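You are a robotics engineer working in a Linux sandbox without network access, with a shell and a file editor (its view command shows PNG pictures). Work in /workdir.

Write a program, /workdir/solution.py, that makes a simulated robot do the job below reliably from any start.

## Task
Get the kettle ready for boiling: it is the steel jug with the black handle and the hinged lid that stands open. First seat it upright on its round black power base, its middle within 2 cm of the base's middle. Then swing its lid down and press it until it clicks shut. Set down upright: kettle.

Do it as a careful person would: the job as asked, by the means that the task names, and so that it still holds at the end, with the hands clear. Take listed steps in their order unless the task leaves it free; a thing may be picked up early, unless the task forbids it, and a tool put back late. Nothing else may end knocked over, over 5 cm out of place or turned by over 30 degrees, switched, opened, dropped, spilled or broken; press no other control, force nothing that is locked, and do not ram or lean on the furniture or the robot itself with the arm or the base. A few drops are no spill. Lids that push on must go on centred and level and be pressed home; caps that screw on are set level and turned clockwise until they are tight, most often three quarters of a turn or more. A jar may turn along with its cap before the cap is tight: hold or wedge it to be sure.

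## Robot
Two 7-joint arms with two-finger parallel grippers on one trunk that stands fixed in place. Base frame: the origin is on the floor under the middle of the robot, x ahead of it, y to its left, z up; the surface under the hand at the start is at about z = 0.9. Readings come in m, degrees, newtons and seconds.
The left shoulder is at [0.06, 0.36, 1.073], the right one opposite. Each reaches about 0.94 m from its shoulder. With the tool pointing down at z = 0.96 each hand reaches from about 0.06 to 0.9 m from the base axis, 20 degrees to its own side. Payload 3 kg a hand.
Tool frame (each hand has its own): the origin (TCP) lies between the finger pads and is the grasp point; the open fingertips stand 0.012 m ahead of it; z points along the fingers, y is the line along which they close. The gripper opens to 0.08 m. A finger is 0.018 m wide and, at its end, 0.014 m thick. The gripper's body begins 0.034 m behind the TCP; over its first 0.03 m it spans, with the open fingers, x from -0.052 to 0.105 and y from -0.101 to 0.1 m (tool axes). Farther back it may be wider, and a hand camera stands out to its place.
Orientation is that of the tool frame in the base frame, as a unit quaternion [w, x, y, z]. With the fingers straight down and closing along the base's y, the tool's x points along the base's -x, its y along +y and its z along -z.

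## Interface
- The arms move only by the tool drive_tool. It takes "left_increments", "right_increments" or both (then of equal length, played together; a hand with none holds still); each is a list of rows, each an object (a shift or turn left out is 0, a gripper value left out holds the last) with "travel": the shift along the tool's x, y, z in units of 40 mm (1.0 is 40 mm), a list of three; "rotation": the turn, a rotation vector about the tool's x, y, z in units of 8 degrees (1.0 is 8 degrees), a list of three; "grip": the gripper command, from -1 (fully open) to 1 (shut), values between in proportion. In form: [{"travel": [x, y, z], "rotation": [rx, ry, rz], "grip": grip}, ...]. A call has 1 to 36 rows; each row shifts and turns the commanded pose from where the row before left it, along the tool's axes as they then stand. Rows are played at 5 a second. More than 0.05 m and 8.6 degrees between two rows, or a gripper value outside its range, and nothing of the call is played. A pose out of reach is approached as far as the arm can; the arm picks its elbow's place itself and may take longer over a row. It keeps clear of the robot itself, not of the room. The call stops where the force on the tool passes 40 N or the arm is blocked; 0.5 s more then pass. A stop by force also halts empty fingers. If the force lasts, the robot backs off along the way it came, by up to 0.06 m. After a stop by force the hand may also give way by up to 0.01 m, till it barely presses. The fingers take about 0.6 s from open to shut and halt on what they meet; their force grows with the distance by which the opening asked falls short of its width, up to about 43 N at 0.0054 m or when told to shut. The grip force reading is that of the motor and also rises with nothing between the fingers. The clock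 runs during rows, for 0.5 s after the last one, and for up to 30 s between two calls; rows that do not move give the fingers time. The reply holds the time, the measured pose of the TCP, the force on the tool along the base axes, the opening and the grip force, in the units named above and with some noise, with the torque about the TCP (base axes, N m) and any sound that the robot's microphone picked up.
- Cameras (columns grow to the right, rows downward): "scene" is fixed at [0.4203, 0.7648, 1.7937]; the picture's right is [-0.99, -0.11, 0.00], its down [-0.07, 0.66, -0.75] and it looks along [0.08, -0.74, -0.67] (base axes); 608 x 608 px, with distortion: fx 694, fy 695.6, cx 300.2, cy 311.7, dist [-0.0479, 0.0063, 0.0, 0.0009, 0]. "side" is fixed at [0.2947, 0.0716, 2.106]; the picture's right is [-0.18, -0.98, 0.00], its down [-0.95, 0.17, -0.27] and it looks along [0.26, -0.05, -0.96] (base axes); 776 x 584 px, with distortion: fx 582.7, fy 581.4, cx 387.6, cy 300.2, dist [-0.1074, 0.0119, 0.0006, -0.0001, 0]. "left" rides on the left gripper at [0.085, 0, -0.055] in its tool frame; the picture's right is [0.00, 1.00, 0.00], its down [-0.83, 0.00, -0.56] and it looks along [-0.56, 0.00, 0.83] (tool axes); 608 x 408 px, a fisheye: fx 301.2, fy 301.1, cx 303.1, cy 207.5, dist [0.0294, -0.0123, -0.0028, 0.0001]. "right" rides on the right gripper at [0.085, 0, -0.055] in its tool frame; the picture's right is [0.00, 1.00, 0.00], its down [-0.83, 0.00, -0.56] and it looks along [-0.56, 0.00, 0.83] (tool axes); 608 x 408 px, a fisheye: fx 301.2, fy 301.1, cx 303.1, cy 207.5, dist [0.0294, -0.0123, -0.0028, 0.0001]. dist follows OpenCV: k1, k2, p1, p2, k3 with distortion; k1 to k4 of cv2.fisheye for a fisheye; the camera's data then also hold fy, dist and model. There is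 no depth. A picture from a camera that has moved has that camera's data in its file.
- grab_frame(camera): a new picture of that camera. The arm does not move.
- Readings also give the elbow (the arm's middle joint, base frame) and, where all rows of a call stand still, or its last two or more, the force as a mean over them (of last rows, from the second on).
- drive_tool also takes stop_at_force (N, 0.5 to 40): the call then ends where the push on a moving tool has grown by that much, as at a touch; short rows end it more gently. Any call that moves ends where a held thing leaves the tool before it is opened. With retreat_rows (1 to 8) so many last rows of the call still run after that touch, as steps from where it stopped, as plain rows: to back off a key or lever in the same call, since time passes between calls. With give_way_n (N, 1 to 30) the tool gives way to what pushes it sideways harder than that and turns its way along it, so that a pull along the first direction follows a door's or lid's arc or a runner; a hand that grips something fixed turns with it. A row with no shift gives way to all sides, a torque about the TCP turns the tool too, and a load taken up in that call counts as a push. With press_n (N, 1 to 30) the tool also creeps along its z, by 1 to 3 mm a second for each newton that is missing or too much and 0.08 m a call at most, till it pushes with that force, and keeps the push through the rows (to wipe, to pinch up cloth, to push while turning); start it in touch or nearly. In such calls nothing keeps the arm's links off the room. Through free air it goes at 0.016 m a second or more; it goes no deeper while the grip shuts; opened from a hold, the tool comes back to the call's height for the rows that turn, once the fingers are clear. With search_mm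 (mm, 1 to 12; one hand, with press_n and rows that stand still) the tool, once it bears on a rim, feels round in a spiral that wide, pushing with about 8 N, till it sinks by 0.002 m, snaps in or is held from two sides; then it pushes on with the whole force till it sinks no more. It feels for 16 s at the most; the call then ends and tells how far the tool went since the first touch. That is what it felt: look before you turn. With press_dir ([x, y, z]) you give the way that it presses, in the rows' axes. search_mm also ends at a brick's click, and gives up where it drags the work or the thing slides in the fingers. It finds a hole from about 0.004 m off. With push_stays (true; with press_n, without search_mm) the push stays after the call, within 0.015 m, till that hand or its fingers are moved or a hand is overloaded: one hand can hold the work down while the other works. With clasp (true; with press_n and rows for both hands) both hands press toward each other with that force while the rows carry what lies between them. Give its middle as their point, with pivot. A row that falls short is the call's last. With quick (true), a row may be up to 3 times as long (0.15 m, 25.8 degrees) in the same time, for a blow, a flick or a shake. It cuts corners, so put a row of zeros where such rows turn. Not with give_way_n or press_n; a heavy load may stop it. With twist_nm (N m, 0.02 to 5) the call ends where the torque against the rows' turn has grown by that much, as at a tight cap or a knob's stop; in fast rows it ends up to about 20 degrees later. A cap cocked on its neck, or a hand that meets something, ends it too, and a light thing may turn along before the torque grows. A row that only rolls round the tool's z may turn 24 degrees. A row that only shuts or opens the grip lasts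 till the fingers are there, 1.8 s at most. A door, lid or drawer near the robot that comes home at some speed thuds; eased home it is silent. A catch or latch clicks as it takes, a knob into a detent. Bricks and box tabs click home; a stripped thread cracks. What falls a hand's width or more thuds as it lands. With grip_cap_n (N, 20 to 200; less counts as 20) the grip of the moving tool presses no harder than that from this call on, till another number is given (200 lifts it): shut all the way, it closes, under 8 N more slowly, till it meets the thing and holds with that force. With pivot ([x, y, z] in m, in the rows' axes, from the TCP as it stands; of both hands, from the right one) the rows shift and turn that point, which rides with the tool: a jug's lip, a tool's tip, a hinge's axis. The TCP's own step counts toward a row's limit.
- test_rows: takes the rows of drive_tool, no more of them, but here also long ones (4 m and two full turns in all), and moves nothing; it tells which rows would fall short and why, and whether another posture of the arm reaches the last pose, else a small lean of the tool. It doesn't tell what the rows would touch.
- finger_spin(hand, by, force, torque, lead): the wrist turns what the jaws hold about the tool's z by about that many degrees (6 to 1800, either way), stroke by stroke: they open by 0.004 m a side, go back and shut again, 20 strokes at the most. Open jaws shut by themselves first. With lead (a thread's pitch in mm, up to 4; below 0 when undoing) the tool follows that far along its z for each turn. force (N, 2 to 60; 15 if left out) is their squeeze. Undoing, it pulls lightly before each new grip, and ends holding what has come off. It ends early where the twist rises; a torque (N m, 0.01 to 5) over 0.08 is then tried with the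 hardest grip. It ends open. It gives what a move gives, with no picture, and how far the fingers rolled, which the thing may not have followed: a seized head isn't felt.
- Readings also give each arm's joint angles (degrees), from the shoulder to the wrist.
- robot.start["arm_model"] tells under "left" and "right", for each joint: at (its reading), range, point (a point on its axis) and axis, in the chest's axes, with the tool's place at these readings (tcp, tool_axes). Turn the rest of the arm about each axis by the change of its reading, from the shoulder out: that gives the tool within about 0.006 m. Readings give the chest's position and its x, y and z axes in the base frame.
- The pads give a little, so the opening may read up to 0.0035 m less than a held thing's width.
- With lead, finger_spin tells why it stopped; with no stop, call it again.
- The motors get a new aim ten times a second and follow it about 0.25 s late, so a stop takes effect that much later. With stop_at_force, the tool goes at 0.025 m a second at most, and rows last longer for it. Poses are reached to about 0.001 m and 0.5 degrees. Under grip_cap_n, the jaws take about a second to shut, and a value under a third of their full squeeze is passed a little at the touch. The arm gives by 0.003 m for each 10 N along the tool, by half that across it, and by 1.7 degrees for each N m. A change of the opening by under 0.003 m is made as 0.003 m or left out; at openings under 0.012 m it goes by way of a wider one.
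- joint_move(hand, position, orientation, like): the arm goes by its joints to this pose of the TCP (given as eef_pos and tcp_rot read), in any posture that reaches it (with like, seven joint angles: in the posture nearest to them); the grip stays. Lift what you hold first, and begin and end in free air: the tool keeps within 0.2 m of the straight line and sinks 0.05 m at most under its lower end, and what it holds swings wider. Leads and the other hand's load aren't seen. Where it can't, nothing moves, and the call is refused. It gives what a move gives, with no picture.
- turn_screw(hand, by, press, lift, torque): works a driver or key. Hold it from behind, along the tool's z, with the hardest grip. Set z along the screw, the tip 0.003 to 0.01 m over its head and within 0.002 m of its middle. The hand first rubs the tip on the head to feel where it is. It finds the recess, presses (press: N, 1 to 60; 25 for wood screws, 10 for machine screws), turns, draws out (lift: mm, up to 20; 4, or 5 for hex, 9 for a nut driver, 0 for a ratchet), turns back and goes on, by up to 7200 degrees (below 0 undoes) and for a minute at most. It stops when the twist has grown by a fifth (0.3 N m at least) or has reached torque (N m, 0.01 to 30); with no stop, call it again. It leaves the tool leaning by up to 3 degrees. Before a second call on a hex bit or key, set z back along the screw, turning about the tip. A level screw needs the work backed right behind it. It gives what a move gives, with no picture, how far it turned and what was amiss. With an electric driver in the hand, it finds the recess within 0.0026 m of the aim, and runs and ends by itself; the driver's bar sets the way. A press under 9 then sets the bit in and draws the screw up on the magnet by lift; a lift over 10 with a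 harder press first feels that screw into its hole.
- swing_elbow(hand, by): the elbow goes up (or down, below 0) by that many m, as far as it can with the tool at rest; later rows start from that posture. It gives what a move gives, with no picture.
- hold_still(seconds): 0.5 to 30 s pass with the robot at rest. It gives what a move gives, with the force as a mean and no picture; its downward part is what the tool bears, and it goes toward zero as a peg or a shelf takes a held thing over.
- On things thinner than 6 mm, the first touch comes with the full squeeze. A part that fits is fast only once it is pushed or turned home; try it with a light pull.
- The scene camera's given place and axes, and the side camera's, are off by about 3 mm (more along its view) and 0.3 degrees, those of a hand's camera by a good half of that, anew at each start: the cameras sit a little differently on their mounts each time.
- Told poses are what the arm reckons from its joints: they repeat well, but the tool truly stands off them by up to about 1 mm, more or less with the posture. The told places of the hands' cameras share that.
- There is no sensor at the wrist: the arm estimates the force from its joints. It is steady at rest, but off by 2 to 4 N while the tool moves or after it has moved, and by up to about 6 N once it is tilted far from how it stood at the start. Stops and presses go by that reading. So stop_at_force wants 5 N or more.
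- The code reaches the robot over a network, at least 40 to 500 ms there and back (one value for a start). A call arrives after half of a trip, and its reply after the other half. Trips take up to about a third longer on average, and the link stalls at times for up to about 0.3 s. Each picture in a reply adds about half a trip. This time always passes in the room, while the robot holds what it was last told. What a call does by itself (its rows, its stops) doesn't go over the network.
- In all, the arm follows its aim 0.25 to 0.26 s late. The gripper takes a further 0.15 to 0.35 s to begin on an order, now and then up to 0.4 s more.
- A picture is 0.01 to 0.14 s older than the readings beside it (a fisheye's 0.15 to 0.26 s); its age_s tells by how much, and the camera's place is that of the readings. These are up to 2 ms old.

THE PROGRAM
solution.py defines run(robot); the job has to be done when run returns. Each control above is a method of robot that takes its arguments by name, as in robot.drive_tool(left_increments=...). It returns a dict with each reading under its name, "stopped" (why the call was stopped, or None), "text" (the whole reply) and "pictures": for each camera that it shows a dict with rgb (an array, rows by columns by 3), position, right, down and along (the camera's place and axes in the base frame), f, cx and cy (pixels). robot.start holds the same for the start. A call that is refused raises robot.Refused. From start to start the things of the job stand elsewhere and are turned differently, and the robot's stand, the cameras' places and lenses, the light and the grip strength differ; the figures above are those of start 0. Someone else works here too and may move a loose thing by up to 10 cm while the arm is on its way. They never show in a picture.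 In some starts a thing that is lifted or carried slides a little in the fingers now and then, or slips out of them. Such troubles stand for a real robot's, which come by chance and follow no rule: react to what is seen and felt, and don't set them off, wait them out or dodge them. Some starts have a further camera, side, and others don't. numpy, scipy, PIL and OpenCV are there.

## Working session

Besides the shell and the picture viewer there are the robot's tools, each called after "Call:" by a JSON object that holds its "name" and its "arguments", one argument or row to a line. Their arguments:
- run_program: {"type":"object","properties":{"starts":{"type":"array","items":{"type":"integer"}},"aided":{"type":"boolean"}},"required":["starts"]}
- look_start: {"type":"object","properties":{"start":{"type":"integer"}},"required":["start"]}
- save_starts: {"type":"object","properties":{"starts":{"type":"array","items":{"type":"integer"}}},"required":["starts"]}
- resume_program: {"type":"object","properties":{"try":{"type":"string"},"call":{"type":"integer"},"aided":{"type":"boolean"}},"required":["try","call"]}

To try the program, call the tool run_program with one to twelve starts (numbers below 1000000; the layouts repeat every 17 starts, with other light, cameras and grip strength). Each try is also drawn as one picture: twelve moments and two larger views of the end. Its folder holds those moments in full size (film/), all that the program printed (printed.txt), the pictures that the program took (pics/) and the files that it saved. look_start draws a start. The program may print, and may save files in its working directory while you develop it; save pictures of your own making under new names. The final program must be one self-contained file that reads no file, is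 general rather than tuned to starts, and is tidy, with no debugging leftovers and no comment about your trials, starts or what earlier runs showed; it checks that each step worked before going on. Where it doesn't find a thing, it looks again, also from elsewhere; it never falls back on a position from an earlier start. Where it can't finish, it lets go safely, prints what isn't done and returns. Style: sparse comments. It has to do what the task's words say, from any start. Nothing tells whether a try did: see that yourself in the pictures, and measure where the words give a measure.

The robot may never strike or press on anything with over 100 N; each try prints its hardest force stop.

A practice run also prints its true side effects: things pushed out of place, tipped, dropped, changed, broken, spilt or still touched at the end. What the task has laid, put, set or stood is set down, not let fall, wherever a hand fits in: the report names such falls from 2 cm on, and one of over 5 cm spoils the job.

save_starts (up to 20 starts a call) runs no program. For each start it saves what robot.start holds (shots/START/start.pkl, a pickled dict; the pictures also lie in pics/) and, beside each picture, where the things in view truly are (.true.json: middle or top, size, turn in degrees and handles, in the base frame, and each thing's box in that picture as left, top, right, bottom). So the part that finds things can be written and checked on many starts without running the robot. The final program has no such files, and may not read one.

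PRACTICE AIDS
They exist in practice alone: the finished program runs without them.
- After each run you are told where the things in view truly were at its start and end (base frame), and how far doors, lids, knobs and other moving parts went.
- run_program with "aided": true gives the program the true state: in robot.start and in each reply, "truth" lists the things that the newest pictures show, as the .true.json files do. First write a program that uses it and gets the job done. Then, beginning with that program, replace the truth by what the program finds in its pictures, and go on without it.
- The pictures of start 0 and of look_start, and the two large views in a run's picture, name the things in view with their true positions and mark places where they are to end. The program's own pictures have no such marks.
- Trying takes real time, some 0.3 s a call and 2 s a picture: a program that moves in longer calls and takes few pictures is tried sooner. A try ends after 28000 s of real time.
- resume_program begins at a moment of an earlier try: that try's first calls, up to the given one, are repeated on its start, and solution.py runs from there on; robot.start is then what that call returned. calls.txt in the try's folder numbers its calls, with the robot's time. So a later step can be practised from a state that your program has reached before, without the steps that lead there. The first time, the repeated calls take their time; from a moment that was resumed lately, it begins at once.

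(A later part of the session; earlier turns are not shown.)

```bash
cd /workdir && cat p_job.py p_debug.py p_trace.py
```

```text
HIGH = 1.32
READY = np.array([0.4, -0.2, 1.37])
# Beyond this x the hand stays low, under any wall cabinet.
OPEN_ROOM = 0.44
# Heights of the held kettle's foot over the counter.
CARRY, HOVER = 0.03, 0.047
# Postures are joints 3 to 7. For the grip, the wrist bends to the left (1) or right (-1) of the forearm.
GRIP_POSTURES = {(0, 120, 110, 70, 40): 1, (0, 120, -110, 70, -40): -1}
PUSH_POSTURE = (0, 110, -45, 30, -135)


def handle_grip(kettle):
    """The fingers shut behind the handle and cage it against the palm; the pads alone can't bear a filled kettle."""
    return kettle.point([0.101, 0, 0.145]), kettle.rot @ pointing(180, -6, 180)


def way_to(pose):
    """Poses that lead from above down to the given one."""
    (x, y, z), rot = pose
    return [(np.array([min(x, OPEN_ROOM), y, HIGH]), rot), (np.array([min(x, OPEN_ROOM + 0.08), y, max(z, 1.19)]), rot), pose]


class Job:
    def __init__(self, robot):
        self.body = Body(robot)
        self.eyes = Eyes(self.body)
        self.arm = self.body.arms["right"]
        self.kettle = self.base = self.posture = None
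        self.hold = self.free_spot = None
        self.empty = self.deeper = 0.0
        self.seatings = 0
        self.way_out = []
        self.seat_done = self.lid_done = self.clicked = False

    def watch(self, target, clearance):
        """Turns the left hand's camera on the target, out of the right arm's way."""
        at = np.array([np.clip(target[0] - 0.2, 0.3, 0.43), np.clip(target[1] + clearance, 0.18, 0.7), 1.35])
        sight = target + 0.1 * UP - at
        pitch = np.degrees(np.arctan2(-sight[2], norm(sight[:2]))) + 34
        self.body.go((at, pointing(np.clip(azimuth(sight), -80, 20), min(90, pitch))), hand="left")

    def withdraw(self):
        way, self.way_out = self.way_out, []
        if way:
            self.body.go(*way)

    def change_posture(self, posture, rot):
        self.withdraw()
        if posture != self.posture:
            self.body.drive((READY, self.body.pose()[1]))
            self.body.swing((READY, rot), posture)
            self.posture = posture

    def survey(self):
        for lookout in (None, (0.65, 0.2), (0.75, -0.2), (0.6, 0.45)):
            try:
                if lookout:
                    self.body.drive((READY, self.body.pose()[1]))
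                    self.watch(level(lookout), 0.15)
                views = self.eyes.look("right", "left", *self.eyes.fixed)
                self.kettle = self.eyes.find_kettle(views, self.kettle)
                self.base = self.eyes.find_base(views, self.base, self.kettle)
                return
            except Setback as why:
                failure = why
        raise failure

    def unmoved(self, limit, *cameras):
        """Looks at the standing kettle again."""
        before = self.kettle
        self.views = self.eyes.look("right", "left", *cameras)
        self.kettle = self.eyes.find_kettle(self.views, before)
        if max(norm(self.kettle.point(p) - before.point(p)) for p in ([0, 0, 0], [0.12, 0, 0.15])) > limit:
            raise Setback("the kettle is not where it was")
        return self.kettle

    def off_centre(self):
        return max(norm((self.kettle.point(z * UP) - self.base)[:2]) for z in (0, 0.1))

    def seated(self, within=None):
        """A cord that lies across the base raises and tilts the kettle a little."""
        within = within or (0.02 if self.clicked or self.seatings > 1 else 0.016)
        return self.off_centre() < within and self.kettle.tilt < 11 and 0.007 < self.kettle.at[2] - COUNTER < 0.033

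    def in_hand(self, kettle):
        at, rot = self.body.pose()
        return kettle.rot.T @ (at - kettle.at), kettle.rot.T @ rot

    def carrying(self, at, yaw):
        """The tool's pose that puts the held kettle upright at this place."""
        return at + turn(UP, yaw) @ self.hold[0], turn(UP, yaw) @ self.hold[1]

    def carried(self):
        at, rot = self.body.pose()
        rot = rot @ self.hold[1].T
        return Kettle(at - rot @ self.hold[0], rot, self.kettle.lid)

    def move_held(self, place, height, yaw):
        """Short legs keep the height true while the arm gives under the load."""
        kettle = self.carried()
        shift, swing = level(place, height) - kettle.at, wrap(yaw - kettle.yaw)
        for part in np.linspace(0, 1, int(norm(shift) / 0.15) + 2)[1:]:
            self.body.go(self.carrying(kettle.at + part * shift, kettle.yaw + part * swing), step=0.013, spin=3)

    def load(self):
        return self.empty - self.body.force()[2]

    def see_held(self, *cameras):
        self.views = self.eyes.look("right", "left", *cameras)
        self.kettle = self.eyes.find_held(self.views, self.carried())
        self.hold = self.in_hand(self.kettle)
        dprint('   hold', self.hold[0], Rotation.from_matrix(self.hold[1] @ pointing(180, 0, 180).T).as_rotvec(degrees=True).round(1))

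    def check_hold(self, *cameras):
        if self.load() < 5:
            raise Setback("the kettle does not hang in the fingers")
        self.see_held(*cameras)

    def see_base(self):
        self.base = self.eyes.find_base(self.views, self.base, self.kettle)

    def easy_yaw(self, at, bend):
        return self.arm.bearing(at) + 180 + GRIP_POSTURES[self.posture] * bend

    def take(self):
        body = self.body
        self.watch(self.kettle.at, 0.25)
        pose = handle_grip(self.kettle)
        margins = {p: self.arm.solve([pose, back(pose, 0.05)], p)[1].min() for p in GRIP_POSTURES}
        posture = max(margins, key=margins.get)
        if margins[posture] < -10:
            raise Setback("the handle is out of reach")
        if posture != self.posture or not self.way_out:
            self.change_posture(posture, pointing(self.arm.bearing(READY) + 60 * GRIP_POSTURES[posture], 0, 180))
            body.grip(0.08)
            body.go(way_to(back(pose, 0.11))[0])
            way = way_to(back(handle_grip(self.unmoved(0.03)), 0.11))
            self.way_out = way[::-1]
            body.go(*way[1:])
        body.go(back(handle_grip(self.unmoved(0.03)), 0.065), step=0.015)
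        pose = handle_grip(self.unmoved(0.015))
        body.drive(back(pose, 0.05), back(pose, -self.deeper), step=0.01, stop_at_force=12)
        self.empty = body.force()[2]
        self.hold, self.free_spot = self.in_hand(self.kettle), self.kettle.at
        if norm(handle_grip(self.unmoved(0.02))[0] - body.pose()[0]) > 0.012:
            raise Setback("the handle is not between the fingers")
        if body.grip(0.034, 0.028, 0.022, 0.016, 0) > 0.008:
            self.deeper = 0.004
            raise Setback("the fingers did not shut round the handle")
        body.go(self.carrying(self.kettle.at + CARRY * UP, self.kettle.yaw), step=0.005)
        self.check_hold()

    def carry(self):
        """Brings the kettle, low and along the front of the counter, to just short of the base."""
        start = level(self.kettle.at)
        corner = level([np.clip(start[0], 0.53, 0.58), self.base[1] + 0.02])
        path = np.vstack([np.linspace(start, corner, 40), np.linspace(corner, self.base, 40)])
        end = np.argmax(norm(path - self.base) < 0.21)
        if end:
            self.move_held(start, CARRY, self.kettle.yaw)
            for at in [corner, path[end]] if end > 40 else [path[end]]:
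                self.move_held(at, CARRY, self.easy_yaw(at, 50))
                self.free_spot = at

    def lower(self, floor):
        """Lowers the kettle till whatever is under it bears it."""
        at, rot = self.body.pose()
        self.body.drive((at - UP * (self.carried().at[2] - floor + 0.006), rot), step=0.002, stop_at_force=8)
        for _ in range(10):
            if self.load() < 2.5:
                return
            at, rot = self.body.pose()
            self.body.drive((at - 0.002 * UP, rot))
        raise Setback("nothing takes the kettle's weight")

    def seat(self):
        body = self.body
        self.watch(self.base, 0.36)
        self.check_hold(*self.eyes.fixed)
        self.see_base()
        self.seatings += 1
        for within in (0.009, 0.012, 0.015):
            for _ in range(3):
                yaw = self.easy_yaw(self.base, 30)
                self.move_held(self.kettle.at, HOVER, self.kettle.yaw)
                self.move_held(self.base, HOVER, yaw)
                self.check_hold(*self.eyes.fixed)
                self.see_base()
                if self.off_centre() < 0.012:
                    break
            body.go(self.carrying(level(self.base, 0.038), yaw), step=0.004, spin=2)
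            self.lower(COUNTER + SEAT)
            self.see_held(*self.eyes.fixed)
            self.see_base()
            dprint('   off', self.off_centre())
            if self.seated(within):
                return

    def let_go(self):
        self.kettle, self.hold = self.carried(), None
        self.body.grip(0.08)
        way = way_to(back(self.body.pose(), 0.09))
        self.way_out = way[::-1]
        self.body.go(way[-1], step=0.012)

    def confirm_seat(self):
        self.seat_done = False
        self.unmoved(0.05, *self.eyes.fixed)
        self.see_base()
        dprint('   off', self.off_centre())
        if not self.seated():
            raise Setback("the kettle does not sit in the middle of its base")
        self.seat_done = True

    def push_pose(self, angle, gap, spot=KNOB):
        """The shut fingertips stand the gap off a spot of the lid, with the lid at this angle."""
        tool = pointing(self.arm.bearing(self.kettle.at) - 18, 35, 180)
        hinge, lid = self.kettle.lid_frame(angle)
        corner = np.abs(lid[:, 2] @ tool[:, :2]) @ [0.009, 0.008]
        return hinge + lid @ spot + lid[:, 2] * (gap + corner) - 0.012 * tool[:, 2], tool

    def close_lid(self):
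        body = self.body
        self.change_posture(PUSH_POSTURE, pointing(self.arm.bearing(READY) - 25, 40, 180))
        body.grip(0)
        way = way_to(self.push_pose(LID_OPEN, 0.07))
        self.way_out = way[::-1]
        body.go(*way)
        self.unmoved(0.03)
        body.heard = ""
        # If the knob is too far, the lid is pressed on its near side.
        nearer = KNOB + [0, 0, -0.012] - 0.035 * heading(self.arm.bearing(self.kettle.at)) @ self.kettle.rot
        spot = KNOB if self.arm.solve([self.push_pose(0, 0.015)], PUSH_POSTURE)[1][0] > 0 else nearer
        body.go(self.push_pose(LID_OPEN, 0.015), step=0.01)
        arc = [self.push_pose(angle, 0.002) for angle in np.arange(LID_OPEN, 15 if spot is KNOB else 50, -4)]
        self.way_out.insert(0, back(self.push_pose(0, 0.01, spot), 0.07))
        body.drive(*arc, step=0.005)
        if self.eyes.lid_up(self.eyes.look("right", "left"), self.kettle, expected=False):
            raise Setback("the lid did not come down")
        body.go(self.push_pose(0, 0.012, spot), step=0.006)
        for force in (12, 22, 34):
            body.drive(self.push_pose(0, -0.02, spot), step=0.0015, stop_at_force=force)
            body.force()
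            self.clicked = self.clicked or "click" in body.heard
            if self.clicked:
                break
            body.drive(self.push_pose(0, 0.008, spot), step=0.004)
        self.withdraw()

    def confirm_lid(self):
        self.lid_done = self.clicked and self.kettle.lid < 12
        if not self.lid_done:
            self.clicked = False
            raise Setback("the lid has not clicked shut")

    def recover(self):
        """Sets down what the hand holds, and frees the hand."""
        if self.hold is not None:
            if self.load() > 5:
                kettle = self.carried()
                if 0.012 < norm((kettle.at - self.base)[:2]) < 0.18:
                    self.body.drive(*[self.carrying(level(at, HOVER), kettle.yaw) for at in (kettle.at, self.free_spot)], step=0.012, spin=3)
                self.lower(COUNTER)
            self.let_go()
        self.withdraw()

    def attempt(self):
        self.survey()
        self.seat_done = self.seated()
        if not self.seat_done:
            if self.kettle.tilt > 15:
                raise Setback("the kettle does not stand upright")
            self.take()
            self.carry()
            self.seat()
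            self.let_go()
            self.confirm_seat()
        if not self.clicked:
            self.close_lid()
            self.confirm_seat()
        self.confirm_lid()


def run(robot):
    job = Job(robot)
    for _ in range(7):
        try:
            job.attempt()
            print("The kettle is seated on its base and its lid has clicked shut.")
            return
        except Setback as why:
            print("Setback:", why); dprint("SETBACK", why)
        try:
            job.recover()
        except Setback as why:
            print("Setback:", why); dprint("SETBACK2", why)
    if not job.seat_done:
        print("Not done: the kettle is not seated on its base.")
    if not job.lid_done:
        print("Not done: the lid is not pressed shut.")
import json, sys
np.set_printoptions(precision=4, suppress=True, linewidth=200)
LOG = []
TRUTH = {}
QUIET = VERBOSE = False
def dprint(*a):
    if not QUIET: print(*a, file=open('debug.txt', 'a')) if not VERBOSE else print(*a)
def debug_call(b, control, args):
    s = b.state
    extra = [l[:150] for l in s['text'].split('\n') if l and not l.startswith(('t:', 'left_', 'right_', 'chest', 'right joints', 'left joints', 'stops so far'))]
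    if extra or s['stopped']: dprint('      !', control, s['stopped'], extra)
    if control == 'hold_still' or (control == 'drive_tool' and all('travel' not in r for k in args if k.endswith('increments') for r in args[k])):
        dprint('     ', control[:4], s['t'], 'F', s['right_wrist_force'], 'w', s['right_grip_width'], s['right_grasp_force'])
def _stage():
    f = sys._getframe(2); names = []
    while f:
        if type(f.f_locals.get('self')).__name__ == 'Job' and not f.f_code.co_name.startswith('<'): names.append(f.f_code.co_name)
        f = f.f_back
    return '<'.join(names[:2])
def debug_move(b, h, goal):
    p, R = b.pose(h); s = b.state; q = np.array(s[h + '_joint angles']); A = b.arms[h]
    dprint(' ', h[0], _stage(), s['t'], np.round(p, 3), 'e %.0f %.0f' % (1000 * norm(p - goal[0]), angle_between(R, goal[1])),
          'F', np.round(s[h + '_wrist_force']).astype(int), 'q', ','.join('%.0f' % v for v in q))
def debug_pic(b, r, name):
    p = r['pictures'][name]
    for t in r.get('truth', []): TRUTH[t['name']] = t
    if not QUIET:
        LOG.append({'cam': name, 'stage': _stage(), 'truth': [t for t in r.get('truth', []) if 'kettle' in t['name'] or 'jug' in t['name']],
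                    'state': {k: v for k, v in b.state.items() if k.startswith(('left_', 'right_')) or k == 't'}})
        json.dump(LOG, open('log.json', 'w'))
    return p
def true_kettle(T):
    k, l = T['kettle'], T['kettle lid']
    c, h = np.array(k['centre']), np.array(k['handles'][0])
    y = unit(np.array(l['axis']))
    M = np.array([[0.0312, 0, 0.098], [0.1245, 0, 0.113], [0.0612, 0, 0.199], [0.0612, 0.15, 0.199]])
    W = np.array([c, h, l['pivot'], np.array(l['pivot']) + 0.15 * y])
    R = Rotation.align_vectors(W - W.mean(0), M - M.mean(0))[0].as_matrix()
    return Kettle(W.mean(0) - R @ M.mean(0), R, l['now'])
def true_base(T):
    b = T['kettle base']
    return np.array([b['centre'][0], b['centre'][1], COUNTER])
def show(k):
    return '%s yaw %.1f tilt %.1f lid %.0f' % (np.round(k.at, 4), k.yaw, k.tilt, k.lid)




def _wrap(name):
    inner = getattr(Eyes, name)
    def outer(self, views, *args):
        try:
            out = inner(self, views, *args)
        except Setback:
            dprint('  ', name, 'FAILED s%.0f %.2f' % (self.last.score, self.last.share)); raise
        text = '   %s %s s%.0f %.2f' % (name[5:], out.round(4)[:2] if name == 'find_base' else show(out), self.last.score, self.last.share)
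        if 'kettle lid' in TRUTH and 'kettle base' in TRUTH:
            if name == 'find_base': text += ' ERR %s' % ((out - true_base(TRUTH))[:2] * 1000).round(1)
            else:
                t = true_kettle(TRUTH); text += ' ERR %s a%.1f l%.0f' % (((out.at - t.at) * 1000).round(1), angle_between(out.rot, t.rot), out.lid - t.lid)
        dprint(text)
        return out
    setattr(Eyes, name, outer)
for _n in ('find_kettle', 'find_held', 'find_base'): _wrap(_n)
```

Call:
{"name": "run_program", "arguments": {
  "starts": [306,307,308,309,310,311,312,313,314,315,316]
}}

```text
start 306: the program ran to its end; ended at 106 s after 79 calls; force stops 0; side effects: none; picture: runs/014_start306/film.png
truly, at the start (base frame, m): kettle middle [0.49, 0.149, 0.998], turned -90.0 degrees; kettle base middle [0.868, -0.157, 0.911], turned -132.0 degrees; kettle lid middle [0.491, 0.128, 1.156], turned to 82.0 degrees (shut 0.0, open 82.0); vacuum jug stopper middle [0.8, 0.205, 1.128], turned -90.0 degrees
truly, at the end (base frame, m): kettle middle [0.845, -0.176, 1.014], turned -136.0 degrees; kettle base middle [0.868, -0.157, 0.911], turned -132.0 degrees; kettle lid middle [0.866, -0.157, 1.115], turned to -0.0 degrees (shut 0.0, open 82.0); vacuum jug stopper middle [0.8, 0.205, 1.128], turned -90.0 degrees
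truly, parts that move: kettle lid turns from 0 (shut) to 82 (open) degrees: 82 at the start, -0 to 82 on the way, -0 at the end; kettle switch turns from 0 (shut) to 14 (open) degrees: 0 at the start, 0 to 0 on the way, 0 at the end; dishwasher dial turns from 0 (shut) to 120 (open) degrees: 0 at the start, 0 to 0 on the way, 0 at the end; left corkscrew wing turns from 0 (shut) to 130 (open) degrees: -0 at the start, -0 to -0 on the way, -0 at the end; right corkscrew wing turns from 0 (shut) to 130 (open) degrees: -0 at the start, -0 to -0 on the way, -0 at the end; corkscrew frame slides from 0 (shut) to 30 (open) mm: -0 at the start, -0 to -0 on the way, -0 at the end; tap spout turns from -50 (shut) to 50 (open) degrees: 0 at the start, 0 to 0 on the way, 0 at the end; hot tap turns from 0 (shut) to 90 (open) degrees: 0 at the start, 0 to 0 on the way, 0 at the end
The kettle is seated on its base and its lid has clicked shut.

start 307: the program ran to its end; ended at 103 s after 79 calls; force stops 0; side effects: none; picture: runs/014_start307/film.png
truly, at the start (base frame, m): kettle middle [0.702, -0.013, 0.998], turned -90.0 degrees; kettle base middle [0.833, -0.274, 0.911], turned 117.0 degrees; kettle lid middle [0.703, -0.034, 1.156], turned to 82.0 degrees (shut 0.0, open 82.0)
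truly, at the end (base frame, m): kettle middle [0.807, -0.292, 1.014], turned -144.0 degrees; kettle base middle [0.833, -0.274, 0.911], turned 117.0 degrees; kettle lid middle [0.83, -0.276, 1.115], turned to -0.0 degrees (shut 0.0, open 82.0)
truly, parts that move: kettle lid turns from 0 (shut) to 82 (open) degrees: 82 at the start, -0 to 82 on the way, -0 at the end; kettle switch turns from 0 (shut) to 14 (open) degrees: 0 at the start, 0 to 0 on the way, 0 at the end; left corkscrew wing turns from 0 (shut) to 130 (open) degrees: -0 at the start, -0 to -0 on the way, -0 at the end; corkscrew frame slides from 0 (shut) to 30 (open) mm: -0 at the start, -0 to -0 on the way, -0 at the end; right corkscrew wing turns from 0 (shut) to 130 (open) degrees: -0 at the start, -0 to -0 on the way, -0 at the end; seventh sliding hook slides from -25 (shut) to 25 (open) mm: 0 at the start, 0 to 0 on the way, 0 at the end; sixth sliding hook slides from -25 (shut) to 25 (open) mm: 0 at the start, 0 to 0 on the way, 0 at the end; last sliding hook slides from -25 (shut) to 25 (open) mm: 0 at the start, 0 to 0 on the way, 0 at the end
The kettle is seated on its base and its lid has clicked shut.

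start 308: the program ran to its end; ended at 108 s after 77 calls; force stops 0; side effects: none; picture: runs/014_start308/film.png
truly, at the start (base frame, m): kettle middle [0.581, 0.047, 0.998], turned -90.0 degrees; kettle base middle [0.756, -0.286, 0.911], turned -124.0 degrees; kettle lid middle [0.582, 0.026, 1.156], turned to 82.0 degrees (shut 0.0, open 82.0); snaps glass middle [0.8, 0.04, 1.509], turned -92.0 degrees; snaps glass middle [0.804, 0.108, 1.509], turned -104.0 degrees; seventh sliding hook middle [0.947, -0.17, 1.317], slid to 0.0 (shut -0.025, open 0.025); last sliding hook middle [0.947, -0.26, 1.317], slid to 0.0 (shut -0.025, open 0.025); glass cupboard door middle [0.67, 0.216, 1.764], turned to 0.0 degrees (shut 0.0, open 100.0); corkscrew middle [0.937, -0.26, 1.206], turned -90.0 degrees; sixth sliding hook middle [0.947, -0.08, 1.317], slid to 0.0 (shut -0.025, open 0.025); left corkscrew wing middle [0.937, -0.238, 1.168], turned to -0.0 degrees (shut 0.0, open 130.0); corkscrew frame middle [0.937, -0.26, 1.166], slid to -0.0 (shut 0.0, open 0.03); right corkscrew wing middle [0.937, -0.282, 1.168], turned to -0.0 degrees (shut 0.0, open 130.0)
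truly, at the end (base frame, m): kettle middle [0.729, -0.303, 1.014], turned -144.0 degrees; kettle base middle [0.756, -0.286, 0.911], turned -124.0 degrees; kettle lid middle [0.752, -0.287, 1.115], turned to -0.0 degrees (shut 0.0, open 82.0); snaps glass middle [0.804, 0.108, 1.509], turned -104.0 degrees; snaps glass middle [0.8, 0.04, 1.509], turned -92.0 degrees; vacuum jug stopper middle [0.8, 0.155, 1.128], turned -90.0 degrees
truly, parts that move: kettle lid turns from 0 (shut) to 82 (open) degrees: 82 at the start, -0 to 82 on the way, -0 at the end; seventh sliding hook slides from -25 (shut) to 25 (open) mm: 0 at the start, 0 to 0 on the way, 0 at the end; last sliding hook slides from -25 (shut) to 25 (open) mm: 0 at the start, 0 to 0 on the way, 0 at the end; glass cupboard door turns from 0 (shut) to 100 (open) degrees: 0 at the start, 0 to 0 on the way, 0 at the end; sixth sliding hook slides from -25 (shut) to 25 (open) mm: 0 at the start, 0 to 0 on the way, 0 at the end; left corkscrew wing turns from 0 (shut) to 130 (open) degrees: -0 at the start, -0 to -0 on the way, -0 at the end; corkscrew frame slides from 0 (shut) to 30 (open) mm: -0 at the start, -0 to -0 on the way, -0 at the end; right corkscrew wing turns from 0 (shut) to 130 (open) degrees: -0 at the start, -0 to -0 on the way, -0 at the end
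The kettle is seated on its base and its lid has clicked shut.

start 309: the program ran to its end; ended at 287 s after 228 calls; force stops 0; side effects: none; picture: runs/014_start309/film.png
truly, at the start (base frame, m): kettle middle [0.621, 0.252, 0.998], turned -90.0 degrees; kettle base middle [0.614, -0.233, 0.911], turned 154.0 degrees; kettle lid middle [0.622, 0.23, 1.156], turned to 82.0 degrees (shut 0.0, open 82.0); snaps glass middle [0.804, 0.108, 1.509], turned -104.0 degrees; glass cupboard door middle [0.67, 0.216, 1.764], turned to 0.0 degrees (shut 0.0, open 100.0); snaps glass middle [0.8, 0.04, 1.509], turned -92.0 degrees; vacuum jug stopper middle [0.8, 0.155, 1.128], turned -90.0 degrees; pot holder ring middle [0.936, 0.4, 1.277], turned -90.0 degrees
truly, at the end (base frame, m): kettle middle [0.595, -0.253, 1.014], turned -137.0 degrees; kettle base middle [0.614, -0.233, 0.911], turned 154.0 degrees; kettle lid middle [0.616, -0.234, 1.115], turned to -0.0 degrees (shut 0.0, open 82.0); kettle switch middle [0.511, -0.199, 0.938], turned to 0.0 degrees (shut 0.0, open 14.0); snaps glass middle [0.804, 0.108, 1.509], turned -104.0 degrees; snaps glass middle [0.8, 0.04, 1.509], turned -92.0 degrees
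truly, parts that move: kettle lid turns from 0 (shut) to 82 (open) degrees: 82 at the start, -0 to 82 on the way, -0 at the end; glass cupboard door turns from 0 (shut) to 100 (open) degrees: 0 at the start, 0 to 0 on the way, 0 at the end; kettle switch turns from 0 (shut) to 14 (open) degrees: 0 at the start, 0 to 0 on the way, 0 at the end; left corkscrew wing turns from 0 (shut) to 130 (open) degrees: -0 at the start, -0 to -0 on the way, -0 at the end; corkscrew frame slides from 0 (shut) to 30 (open) mm: -0 at the start, -0 to -0 on the way, -0 at the end; right corkscrew wing turns from 0 (shut) to 130 (open) degrees: -0 at the start, -0 to -0 on the way, -0 at the end; seventh sliding hook slides from -25 (shut) to 25 (open) mm: 0 at the start, 0 to 0 on the way, 0 at the end; tap spout turns from -50 (shut) to 50 (open) degrees: 0 at the start, 0 to 0 on the way, 0 at the end
Setback: the base is not in sight
Setback: the base is not in sight
Setback: the base is not in sight
Setback: the base is not in sight
The kettle is seated on its base and its lid has clicked shut.

start 310: the program ran to its end; ended at 205 s after 141 calls; force stops 0; side effects: none; picture: runs/014_start310/film.png
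truly, at the start (base frame, m): kettle middle [0.621, 0.232, 0.998], turned -90.0 degrees; kettle base middle [0.951, -0.149, 0.911], turned 19.0 degrees; kettle lid middle [0.622, 0.21, 1.156], turned to 82.0 degrees (shut 0.0, open 82.0); snaps glass middle [0.85, 0.04, 1.509], turned -92.0 degrees
truly, at the end (base frame, m): kettle middle [0.928, -0.17, 1.014], turned -136.0 degrees; kettle base middle [0.951, -0.149, 0.911], turned 19.0 degrees; kettle lid middle [0.948, -0.151, 1.115], turned to -0.0 degrees (shut 0.0, open 82.0)
truly, parts that move: kettle lid turns from 0 (shut) to 82 (open) degrees: 82 at the start, -0 to 82 on the way, -0 at the end; kettle switch turns from 0 (shut) to 14 (open) degrees: 0 at the start, 0 to 0 on the way, 0 at the end; fourth sliding hook slides from -25 (shut) to 25 (open) mm: -0 at the start, -0 to -0 on the way, -0 at the end; left corkscrew wing turns from 0 (shut) to 130 (open) degrees: -0 at the start, -0 to -0 on the way, -0 at the end; corkscrew frame slides from 0 (shut) to 30 (open) mm: -0 at the start, -0 to -0 on the way, -0 at the end; right corkscrew wing turns from 0 (shut) to 130 (open) degrees: -0 at the start, -0 to -0 on the way, -0 at the end; tap spout turns from -50 (shut) to 50 (open) degrees: 0 at the start, 0 to 0 on the way, 0 at the end; last sliding hook slides from -25 (shut) to 25 (open) mm: 0 at the start, 0 to 0 on the way, 0 at the end
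Setback: the lid has not clicked shut
Setback: the lid has not clicked shut
The kettle is seated on its base and its lid has clicked shut.

start 311: the program ran to its end; ended at 105 s after 79 calls; force stops 0; side effects: none; picture: runs/014_start311/film.png
truly, at the start (base frame, m): kettle middle [0.463, -0.171, 0.998], turned -90.0 degrees; kettle base middle [0.851, -0.107, 0.911], turned -144.0 degrees; kettle lid middle [0.464, -0.192, 1.156], turned to 82.0 degrees (shut 0.0, open 82.0); vacuum jug stopper middle [0.8, 0.105, 1.128], turned -90.0 degrees
truly, at the end (base frame, m): kettle middle [0.831, -0.132, 1.015], turned -133.0 degrees; kettle base middle [0.851, -0.107, 0.911], turned -144.0 degrees; kettle lid middle [0.847, -0.114, 1.117], turned to -0.0 degrees (shut 0.0, open 82.0)
truly, parts that move: kettle lid turns from 0 (shut) to 82 (open) degrees: 82 at the start, -0 to 82 on the way, -0 at the end; kettle switch turns from 0 (shut) to 14 (open) degrees: 0 at the start, 0 to 0 on the way, 0 at the end; dishwasher dial turns from 0 (shut) to 120 (open) degrees: 0 at the start, 0 to 0 on the way, 0 at the end; left corkscrew wing turns from 0 (shut) to 130 (open) degrees: -0 at the start, -0 to -0 on the way, -0 at the end; corkscrew frame slides from 0 (shut) to 30 (open) mm: -0 at the start, -0 to -0 on the way, -0 at the end; right corkscrew wing turns from 0 (shut) to 130 (open) degrees: -0 at the start, -0 to -0 on the way, -0 at the end; seventh sliding hook slides from -25 (shut) to 25 (open) mm: 0 at the start, 0 to 0 on the way, 0 at the end; sixth sliding hook slides from -25 (shut) to 25 (open) mm: 0 at the start, 0 to 0 on the way, 0 at the end
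The kettle is seated on its base and its lid has clicked shut.

start 312: the program ran to its end; ended at 469 s after 244 calls; force stops 0; side effects: none; picture: runs/014_start312/film.png
truly, at the start (base frame, m): kettle middle [0.402, 0.093, 0.998], turned -90.0 degrees; kettle base middle [0.847, -0.173, 0.911], turned -92.0 degrees; kettle lid middle [0.403, 0.071, 1.156], turned to 82.0 degrees (shut 0.0, open 82.0); snaps glass middle [0.753, 0.271, 1.509], turned -87.0 degrees; snaps glass middle [0.749, 0.34, 1.509], turned -98.0 degrees; snaps glass middle [0.752, 0.201, 1.509], turned -90.0 degrees; snaps glass middle [0.751, 0.133, 1.509], turned -84.0 degrees; beer glass middle [0.851, 0.334, 1.529], turned -89.0 degrees; snaps glass middle [0.75, -0.01, 1.509], turned -92.0 degrees; beer glass middle [0.853, 0.249, 1.529], turned -88.0 degrees; snaps glass middle [0.754, 0.058, 1.509], turned -104.0 degrees; pot holder ring middle [0.886, 0.35, 1.277], turned -90.0 degrees; beer glass middle [0.849, 0.166, 1.529], turned -93.0 degrees; vacuum jug stopper middle [0.75, 0.105, 1.128], turned -90.0 degrees; mug middle [0.887, 0.179, 1.246], turned -90.0 degrees; first sliding hook middle [0.897, 0.47, 1.317], slid to 0.0 (shut -0.025, open 0.025)
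truly, at the end (base frame, m): kettle middle [0.82, -0.199, 1.017], turned -139.0 degrees; kettle base middle [0.847, -0.174, 0.911], turned -93.0 degrees; kettle lid middle [0.834, -0.185, 1.12], turned to -0.0 degrees (shut 0.0, open 82.0); snaps glass middle [0.752, 0.201, 1.509], turned -90.0 degrees; snaps glass middle [0.751, 0.133, 1.509], turned -84.0 degrees; snaps glass middle [0.753, 0.271, 1.509], turned -87.0 degrees; snaps glass middle [0.754, 0.058, 1.509], turned -104.0 degrees; snaps glass middle [0.749, 0.34, 1.509], turned -98.0 degrees; vacuum jug stopper middle [0.75, 0.105, 1.128], turned -90.0 degrees; snaps glass middle [0.75, -0.01, 1.509], turned -92.0 degrees
truly, parts that move: kettle lid turns from 0 (shut) to 82 (open) degrees: 82 at the start, -0 to 82 on the way, -0 at the end; first sliding hook slides from -25 (shut) to 25 (open) mm: 0 at the start, 0 to 0 on the way, 0 at the end; sixth sliding hook slides from -25 (shut) to 25 (open) mm: 0 at the start, 0 to 0 on the way, 0 at the end; seventh sliding hook slides from -25 (shut) to 25 (open) mm: 0 at the start, 0 to 0 on the way, 0 at the end; kettle switch turns from 0 (shut) to 14 (open) degrees: 0 at the start, 0 to 0 on the way, 0 at the end; dishwasher dial turns from 0 (shut) to 120 (open) degrees: 0 at the start, 0 to 0 on the way, 0 at the end; left corkscrew wing turns from 0 (shut) to 130 (open) degrees: -0 at the start, -0 to -0 on the way, -0 at the end; corkscrew frame slides from 0 (shut) to 30 (open) mm: -0 at the start, -0 to -0 on the way, -0 at the end
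Setback: the lid has not clicked shut
Setback: the lid has not clicked shut
Setback: the lid has not clicked shut
Setback: the lid has not clicked shut
Setback: the lid has not clicked shut
Setback: the lid has not clicked shut
Setback: the lid has not clicked shut
Not done: the lid is not pressed shut.

start 313: the program ran to its end; ended at 127 s after 82 calls; force stops 0; side effects: none; picture: runs/014_start313/film.png
truly, at the start (base frame, m): kettle middle [0.522, 0.219, 0.998], turned -90.0 degrees; kettle base middle [0.813, -0.07, 0.911], turned 90.0 degrees; kettle lid middle [0.523, 0.198, 1.156], turned to 82.0 degrees (shut 0.0, open 82.0); glass cupboard door middle [0.67, 0.266, 1.764], turned to 0.0 degrees (shut 0.0, open 100.0)
truly, at the end (base frame, m): kettle middle [0.795, -0.097, 1.014], turned -129.0 degrees; kettle base middle [0.813, -0.07, 0.911], turned 90.0 degrees; kettle lid middle [0.813, -0.076, 1.115], turned to -0.0 degrees (shut 0.0, open 82.0); snaps glass middle [0.801, 0.233, 1.509], turned -84.0 degrees; vacuum jug stopper middle [0.8, 0.205, 1.128], turned -90.0 degrees
truly, parts that move: kettle lid turns from 0 (shut) to 82 (open) degrees: 82 at the start, -0 to 82 on the way, -0 at the end; glass cupboard door turns from 0 (shut) to 100 (open) degrees: 0 at the start, 0 to 0 on the way, 0 at the end; kettle switch turns from 0 (shut) to 14 (open) degrees: 0 at the start, 0 to 0 on the way, 0 at the end; dishwasher dial turns from 0 (shut) to 120 (open) degrees: 0 at the start, 0 to 0 on the way, 0 at the end; left corkscrew wing turns from 0 (shut) to 130 (open) degrees: -0 at the start, -0 to -0 on the way, -0 at the end; corkscrew frame slides from 0 (shut) to 30 (open) mm: -0 at the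 start, -0 to -0 on the way, -0 at the end; right corkscrew wing turns from 0 (shut) to 130 (open) degrees: -0 at the start, -0 to -0 on the way, -0 at the end; seventh sliding hook slides from -25 (shut) to 25 (open) mm: 0 at the start, 0 to 0 on the way, 0 at the end
The kettle is seated on its base and its lid has clicked shut.

start 314: the program ran to its end; ended at 127 s after 97 calls; force stops 0; side effects: none; picture: runs/014_start314/film.png
truly, at the start (base frame, m): kettle middle [0.443, -0.013, 0.998], turned -90.0 degrees; kettle base middle [0.725, -0.298, 0.911], turned 27.0 degrees; kettle lid middle [0.444, -0.035, 1.156], turned to 82.0 degrees (shut 0.0, open 82.0); vacuum jug stopper middle [0.8, 0.105, 1.128], turned -90.0 degrees; snaps glass middle [0.801, 0.133, 1.509], turned -84.0 degrees; snaps glass middle [0.804, 0.058, 1.509], turned -104.0 degrees; snaps glass middle [0.802, 0.201, 1.509], turned -90.0 degrees; snaps glass middle [0.803, 0.271, 1.509], turned -87.0 degrees; kettle switch middle [0.346, -0.037, 0.922], turned to 0.0 degrees (shut 0.0, open 14.0); vacuum jug middle [0.8, 0.128, 1.008], turned -90.0 degrees
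truly, at the end (base frame, m): kettle middle [0.71, -0.308, 1.019], turned -142.0 degrees; kettle base middle [0.743, -0.296, 0.911], turned 36.0 degrees; kettle lid middle [0.73, -0.284, 1.119], turned to -0.0 degrees (shut 0.0, open 82.0); snaps glass middle [0.802, 0.201, 1.509], turned -90.0 degrees; snaps glass middle [0.801, 0.133, 1.509], turned -84.0 degrees; snaps glass middle [0.803, 0.271, 1.509], turned -87.0 degrees; snaps glass middle [0.804, 0.058, 1.509], turned -104.0 degrees; vacuum jug stopper middle [0.8, 0.105, 1.128], turned -90.0 degrees; kettle switch middle [0.633, -0.252, 0.938], turned to 0.0 degrees (shut 0.0, open 14.0)
truly, parts that move: kettle lid turns from 0 (shut) to 82 (open) degrees: 82 at the start, -0 to 82 on the way, -0 at the end; kettle switch turns from 0 (shut) to 14 (open) degrees: 0 at the start, 0 to 0 on the way, 0 at the end; dishwasher dial turns from 0 (shut) to 120 (open) degrees: 0 at the start, 0 to 0 on the way, 0 at the end; right corkscrew wing turns from 0 (shut) to 130 (open) degrees: -0 at the start, -0 to -0 on the way, -0 at the end; corkscrew frame slides from 0 (shut) to 30 (open) mm: -0 at the start, -0 to -0 on the way, -0 at the end; left corkscrew wing turns from 0 (shut) to 130 (open) degrees: -0 at the start, -0 to -0 on the way, -0 at the end; tap spout turns from -50 (shut) to 50 (open) degrees: 0 at the start, 0 to 0 on the way, 0 at the end; hot tap turns from 0 (shut) to 90 (open) degrees: 0 at the start, 0 to 0 on the way, 0 at the end
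The kettle is seated on its base and its lid has clicked shut.

start 315: the program ran to its end; ended at 115 s after 77 calls; force stops 0; side effects: none; picture: runs/014_start315/film.png
truly, at the start (base frame, m): kettle middle [0.49, 0.124, 0.998], turned -90.0 degrees; kettle base middle [0.736, -0.041, 0.911], turned 14.0 degrees; kettle lid middle [0.491, 0.103, 1.156], turned to 82.0 degrees (shut 0.0, open 82.0); snaps glass middle [0.752, 0.251, 1.509], turned -90.0 degrees; snaps glass middle [0.751, 0.183, 1.509], turned -84.0 degrees; vacuum jug stopper middle [0.75, 0.155, 1.128], turned -90.0 degrees; sixth sliding hook middle [0.897, -0.08, 1.317], slid to 0.0 (shut -0.025, open 0.025); snaps glass middle [0.75, 0.04, 1.509], turned -92.0 degrees; corkscrew middle [0.887, -0.26, 1.206], turned -90.0 degrees; snaps glass middle [0.754, 0.108, 1.509], turned -104.0 degrees; left corkscrew wing middle [0.887, -0.238, 1.168], turned to -0.0 degrees (shut 0.0, open 130.0); corkscrew frame middle [0.887, -0.26, 1.166], slid to -0.0 (shut 0.0, open 0.03); right corkscrew wing middle [0.887, -0.282, 1.168], turned to -0.0 degrees (shut 0.0, open 130.0); mug middle [0.887, 0.229, 1.246], turned -90.0 degrees; pot holder ring middle [0.886, 0.4, 1.277], turned -90.0 degrees; second sliding hook middle [0.897, 0.4, 1.317], slid to -0.0 (shut -0.025, open 0.025)
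truly, at the end (base frame, m): kettle middle [0.719, -0.067, 1.014], turned -125.0 degrees; kettle base middle [0.736, -0.041, 0.911], turned 14.0 degrees; kettle lid middle [0.736, -0.044, 1.115], turned to -0.0 degrees (shut 0.0, open 82.0); snaps glass middle [0.752, 0.251, 1.509], turned -90.0 degrees; snaps glass middle [0.751, 0.183, 1.509], turned -84.0 degrees; snaps glass middle [0.754, 0.108, 1.509], turned -104.0 degrees; snaps glass middle [0.75, 0.04, 1.509], turned -92.0 degrees; vacuum jug stopper middle [0.75, 0.155, 1.128], turned -90.0 degrees; kettle switch middle [0.626, -0.031, 0.938], turned to 0.0 degrees (shut 0.0, open 14.0)
truly, parts that move: kettle lid turns from 0 (shut) to 82 (open) degrees: 82 at the start, -0 to 82 on the way, -0 at the end; sixth sliding hook slides from -25 (shut) to 25 (open) mm: 0 at the start, 0 to 0 on the way, 0 at the end; left corkscrew wing turns from 0 (shut) to 130 (open) degrees: -0 at the start, -0 to -0 on the way, -0 at the end; corkscrew frame slides from 0 (shut) to 30 (open) mm: -0 at the start, -0 to -0 on the way, -0 at the end; right corkscrew wing turns from 0 (shut) to 130 (open) degrees: -0 at the start, -0 to -0 on the way, -0 at the end; second sliding hook slides from -25 (shut) to 25 (open) mm: -0 at the start, -0 to -0 on the way, -0 at the end; kettle switch turns from 0 (shut) to 14 (open) degrees: 0 at the start, 0 to 0 on the way, 0 at the end; dishwasher dial turns from 0 (shut) to 120 (open) degrees: 0 at the start, 0 to 0 on the way, 0 at the end
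The kettle is seated on its base and its lid has clicked shut.

start 316: the program ran to its end; ended at 120 s after 79 calls; force stops 0; side effects: none; picture: runs/014_start316/film.png
truly, at the start (base frame, m): kettle middle [0.654, 0.286, 0.998], turned -90.0 degrees; kettle base middle [0.812, -0.065, 0.911], turned -14.0 degrees; kettle lid middle [0.655, 0.264, 1.156], turned to 82.0 degrees (shut 0.0, open 82.0); snaps glass middle [0.849, 0.44, 1.509], turned -98.0 degrees; snaps glass middle [0.853, 0.371, 1.509], turned -87.0 degrees; snaps glass middle [0.852, 0.301, 1.509], turned -90.0 degrees; snaps glass middle [0.851, 0.233, 1.509], turned -84.0 degrees
truly, at the end (base frame, m): kettle middle [0.803, -0.093, 1.02], turned -128.0 degrees; kettle base middle [0.826, -0.076, 0.911], turned -5.0 degrees; kettle lid middle [0.824, -0.067, 1.119], turned to -0.0 degrees (shut 0.0, open 82.0)
truly, parts that move: kettle lid turns from 0 (shut) to 82 (open) degrees: 82 at the start, -0 to 82 on the way, -0 at the end; kettle switch turns from 0 (shut) to 14 (open) degrees: 0 at the start, 0 to 0 on the way, 0 at the end; dishwasher dial turns from 0 (shut) to 120 (open) degrees: 0 at the start, 0 to 0 on the way, 0 at the end; left corkscrew wing turns from 0 (shut) to 130 (open) degrees: -0 at the start, -0 to -0 on the way, -0 at the end; corkscrew frame slides from 0 (shut) to 30 (open) mm: -0 at the start, -0 to -0 on the way, -0 at the end; right corkscrew wing turns from 0 (shut) to 130 (open) degrees: -0 at the start, -0 to -0 on the way, -0 at the end; seventh sliding hook slides from -25 (shut) to 25 (open) mm: 0 at the start, 0 to 0 on the way, 0 at the end; last sliding hook slides from -25 (shut) to 25 (open) mm: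 0 at the start, 0 to 0 on the way, 0 at the end
The kettle is seated on its base and its lid has clicked shut.
```

```bash
cd /workdir
cat pr.sh; grep -n "SETBACK\|FAILED\|base \|held\|kettle " runs/014_start309/debug.txt | cut -c1-150 | head -80
```

```text
#!/bin/bash
# pr.sh RUNPREFIX pattern
cat /workdir/runs/$1*/debug.txt | grep -E "${2:-.}" | cut -c1-${3:-150}
1:   kettle [0.6191 0.2828 0.9002] yaw -90.0 tilt 0.0 lid 82 s212 0.65
2:   base [ 0.6127 -0.2327] s69 0.88
8:   kettle [0.6195 0.2834 0.8995] yaw -90.4 tilt 0.1 lid 82 s77 0.74
10:   kettle [0.6201 0.2828 0.8991] yaw -90.0 tilt 0.1 lid 82 s127 0.76
12:   kettle [0.62   0.2831 0.8993] yaw -90.0 tilt 0.1 lid 82 s127 0.74
15:   kettle [0.6199 0.283  0.8993] yaw -89.9 tilt 0.1 lid 82 s96 0.73
19:   held [0.6217 0.2872 0.9308] yaw -90.7 tilt 1.7 lid 82 s96 0.74
21:  r move_held<carry 36.9 [0.621 0.185 1.076] e 1 0 F [  2   0 -15] q 11,38,29,93,105,56,42
22:  r move_held<carry 39.4 [0.608 0.079 1.077] e 1 0 F [  2   0 -16] q 0,26,29,110,106,65,39
23:  r move_held<carry 41.9 [ 0.594 -0.029  1.076] e 1 0 F [  2   0 -16] q -9,16,26,124,105,75,38
24:  r move_held<carry 44.4 [ 0.58  -0.134  1.077] e 1 0 F [  2   0 -16] q -16,9,20,132,100,84,38
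27:   held [ 0.5965 -0.0329  0.9305] yaw -98.4 tilt 0.5 lid 82 s169 0.76
29:   find_base FAILED s12 0.53
30:SETBACK the base is not in sight
40:   kettle [ 0.596  -0.0329  0.8993] yaw -98.2 tilt 0.1 lid 82 s152 0.73
41:   base [ 0.6139 -0.2313] s28 0.66
45:   kettle [ 0.5951 -0.0333  0.8995] yaw -98.0 tilt 0.1 lid 82 s87 0.72
47:   kettle [ 0.5952 -0.0337  0.8992] yaw -98.4 tilt 0.1 lid 82 s132 0.76
49:   kettle [ 0.5951 -0.0338  0.8992] yaw -98.2 tilt 0.1 lid 82 s134 0.76
52:   kettle [ 0.5953 -0.0342  0.8992] yaw -98.4 tilt 0.1 lid 82 s97 0.72
56:   held [ 0.5966 -0.0318  0.9298] yaw -98.7 tilt 1.2 lid 82 s101 0.72
60:   held [ 0.5973 -0.0307  0.9301] yaw -98.7 tilt 1.4 lid 82 s161 0.73
62:   find_base FAILED s11 0.54
63:SETBACK the base is not in sight
73:   kettle [ 0.5968 -0.0317  0.8994] yaw -98.8 tilt 0.1 lid 82 s153 0.74
74:   base [ 0.6139 -0.2301] s27 0.64
78:   kettle [ 0.5961 -0.0328  0.8994] yaw -99.0 tilt 0.1 lid 82 s89 0.74
80:   kettle [ 0.5965 -0.0333  0.899 ] yaw -99.2 tilt 0.1 lid 82 s126 0.74
82:   kettle [ 0.5965 -0.0333  0.8992] yaw -99.2 tilt 0.1 lid 82 s130 0.76
85:   kettle [ 0.5966 -0.0338  0.8992] yaw -99.3 tilt 0.1 lid 82 s91 0.72
89:   held [ 0.5982 -0.0305  0.9305] yaw -99.6 tilt 1.8 lid 82 s100 0.71
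93:   held [ 0.599  -0.0301  0.9301] yaw -99.6 tilt 1.6 lid 82 s163 0.75
95:   find_base FAILED s11 0.51
96:SETBACK the base is not in sight
106:   kettle [ 0.5976 -0.0319  0.8994] yaw -99.3 tilt 0.1 lid 82 s158 0.74
107:   base [ 0.6133 -0.2306] s29 0.67
111:   kettle [ 0.5967 -0.0331  0.8993] yaw -99.5 tilt 0.1 lid 82 s91 0.72
113:   kettle [ 0.5972 -0.0337  0.8989] yaw -99.8 tilt 0.1 lid 82 s127 0.74
115:   kettle [ 0.5965 -0.0332  0.8995] yaw -99.7 tilt 0.1 lid 82 s134 0.75
118:   kettle [ 0.5971 -0.0339  0.8993] yaw -99.7 tilt 0.1 lid 82 s94 0.72
122:   held [ 0.5978 -0.0306  0.9302] yaw -99.8 tilt 1.6 lid 82 s99 0.70
126:   held [ 0.5989 -0.0303  0.93  ] yaw -99.7 tilt 1.7 lid 82 s162 0.73
128:   find_base FAILED s10 0.48
129:SETBACK the base is not in sight
139:   kettle [ 0.5982 -0.0325  0.8993] yaw -99.7 tilt 0.1 lid 82 s146 0.70
140:   base [ 0.6132 -0.231 ] s31 0.69
144:   kettle [ 0.5971 -0.0331  0.8994] yaw -100.0 tilt 0.1 lid 82 s89 0.74
146:   kettle [ 0.5977 -0.0337  0.899 ] yaw -100.2 tilt 0.1 lid 82 s130 0.74
148:   kettle [ 0.5975 -0.0336  0.8993] yaw -100.1 tilt 0.1 lid 82 s136 0.75
151:   kettle [ 0.5976 -0.0341  0.8993] yaw -100.1 tilt 0.1 lid 82 s102 0.73
155:   held [ 0.5921 -0.0356  0.9251] yaw -98.8 tilt 1.3 lid 81 s94 0.71
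159:   held [ 0.5929 -0.0356  0.9242] yaw -98.5 tilt 1.6 lid 81 s151 0.69
161:   base [ 0.6136 -0.2315] s12 0.52
162:  r move_held<seat 228.9 [ 0.578 -0.138  1.093] e 1 2 F [ 2  0 -9] q -8,6,11,134,103,85,39
163:  r move_held<seat 231.2 [ 0.555 -0.228  1.087] e 5 1 F [  1  -2 -10] q -12,-5,7,148,114,83,33
164:  r move_held<seat 233.3 [ 0.538 -0.302  1.091] e 3 1 F [ 1  0 -9] q -17,-16,7,159,127,76,30
166:   held [ 0.6047 -0.2303  0.9399] yaw -136.6 tilt 2.5 lid 82 s177 0.75
168:   base [ 0.6133 -0.2319] s32 0.82
172:   held [ 0.6159 -0.2311  0.9151] yaw -137.1 tilt 0.6 lid 82 s175 0.76
174:   base [ 0.6134 -0.2318] s39 0.78
178:   kettle [ 0.6174 -0.2304  0.9149] yaw -136.9 tilt 0.3 lid 82 s219 0.74
179:   base [ 0.6137 -0.2321] s43 0.75
186:   kettle [ 0.6159 -0.2301  0.9145] yaw -136.9 tilt 0.1 lid 82 s108 0.73
194:   kettle [ 0.6174 -0.2302  0.9142] yaw -137.0 tilt 0.2 lid 0 s218 0.79
195:   base [ 0.6144 -0.2311] s41 0.78
```

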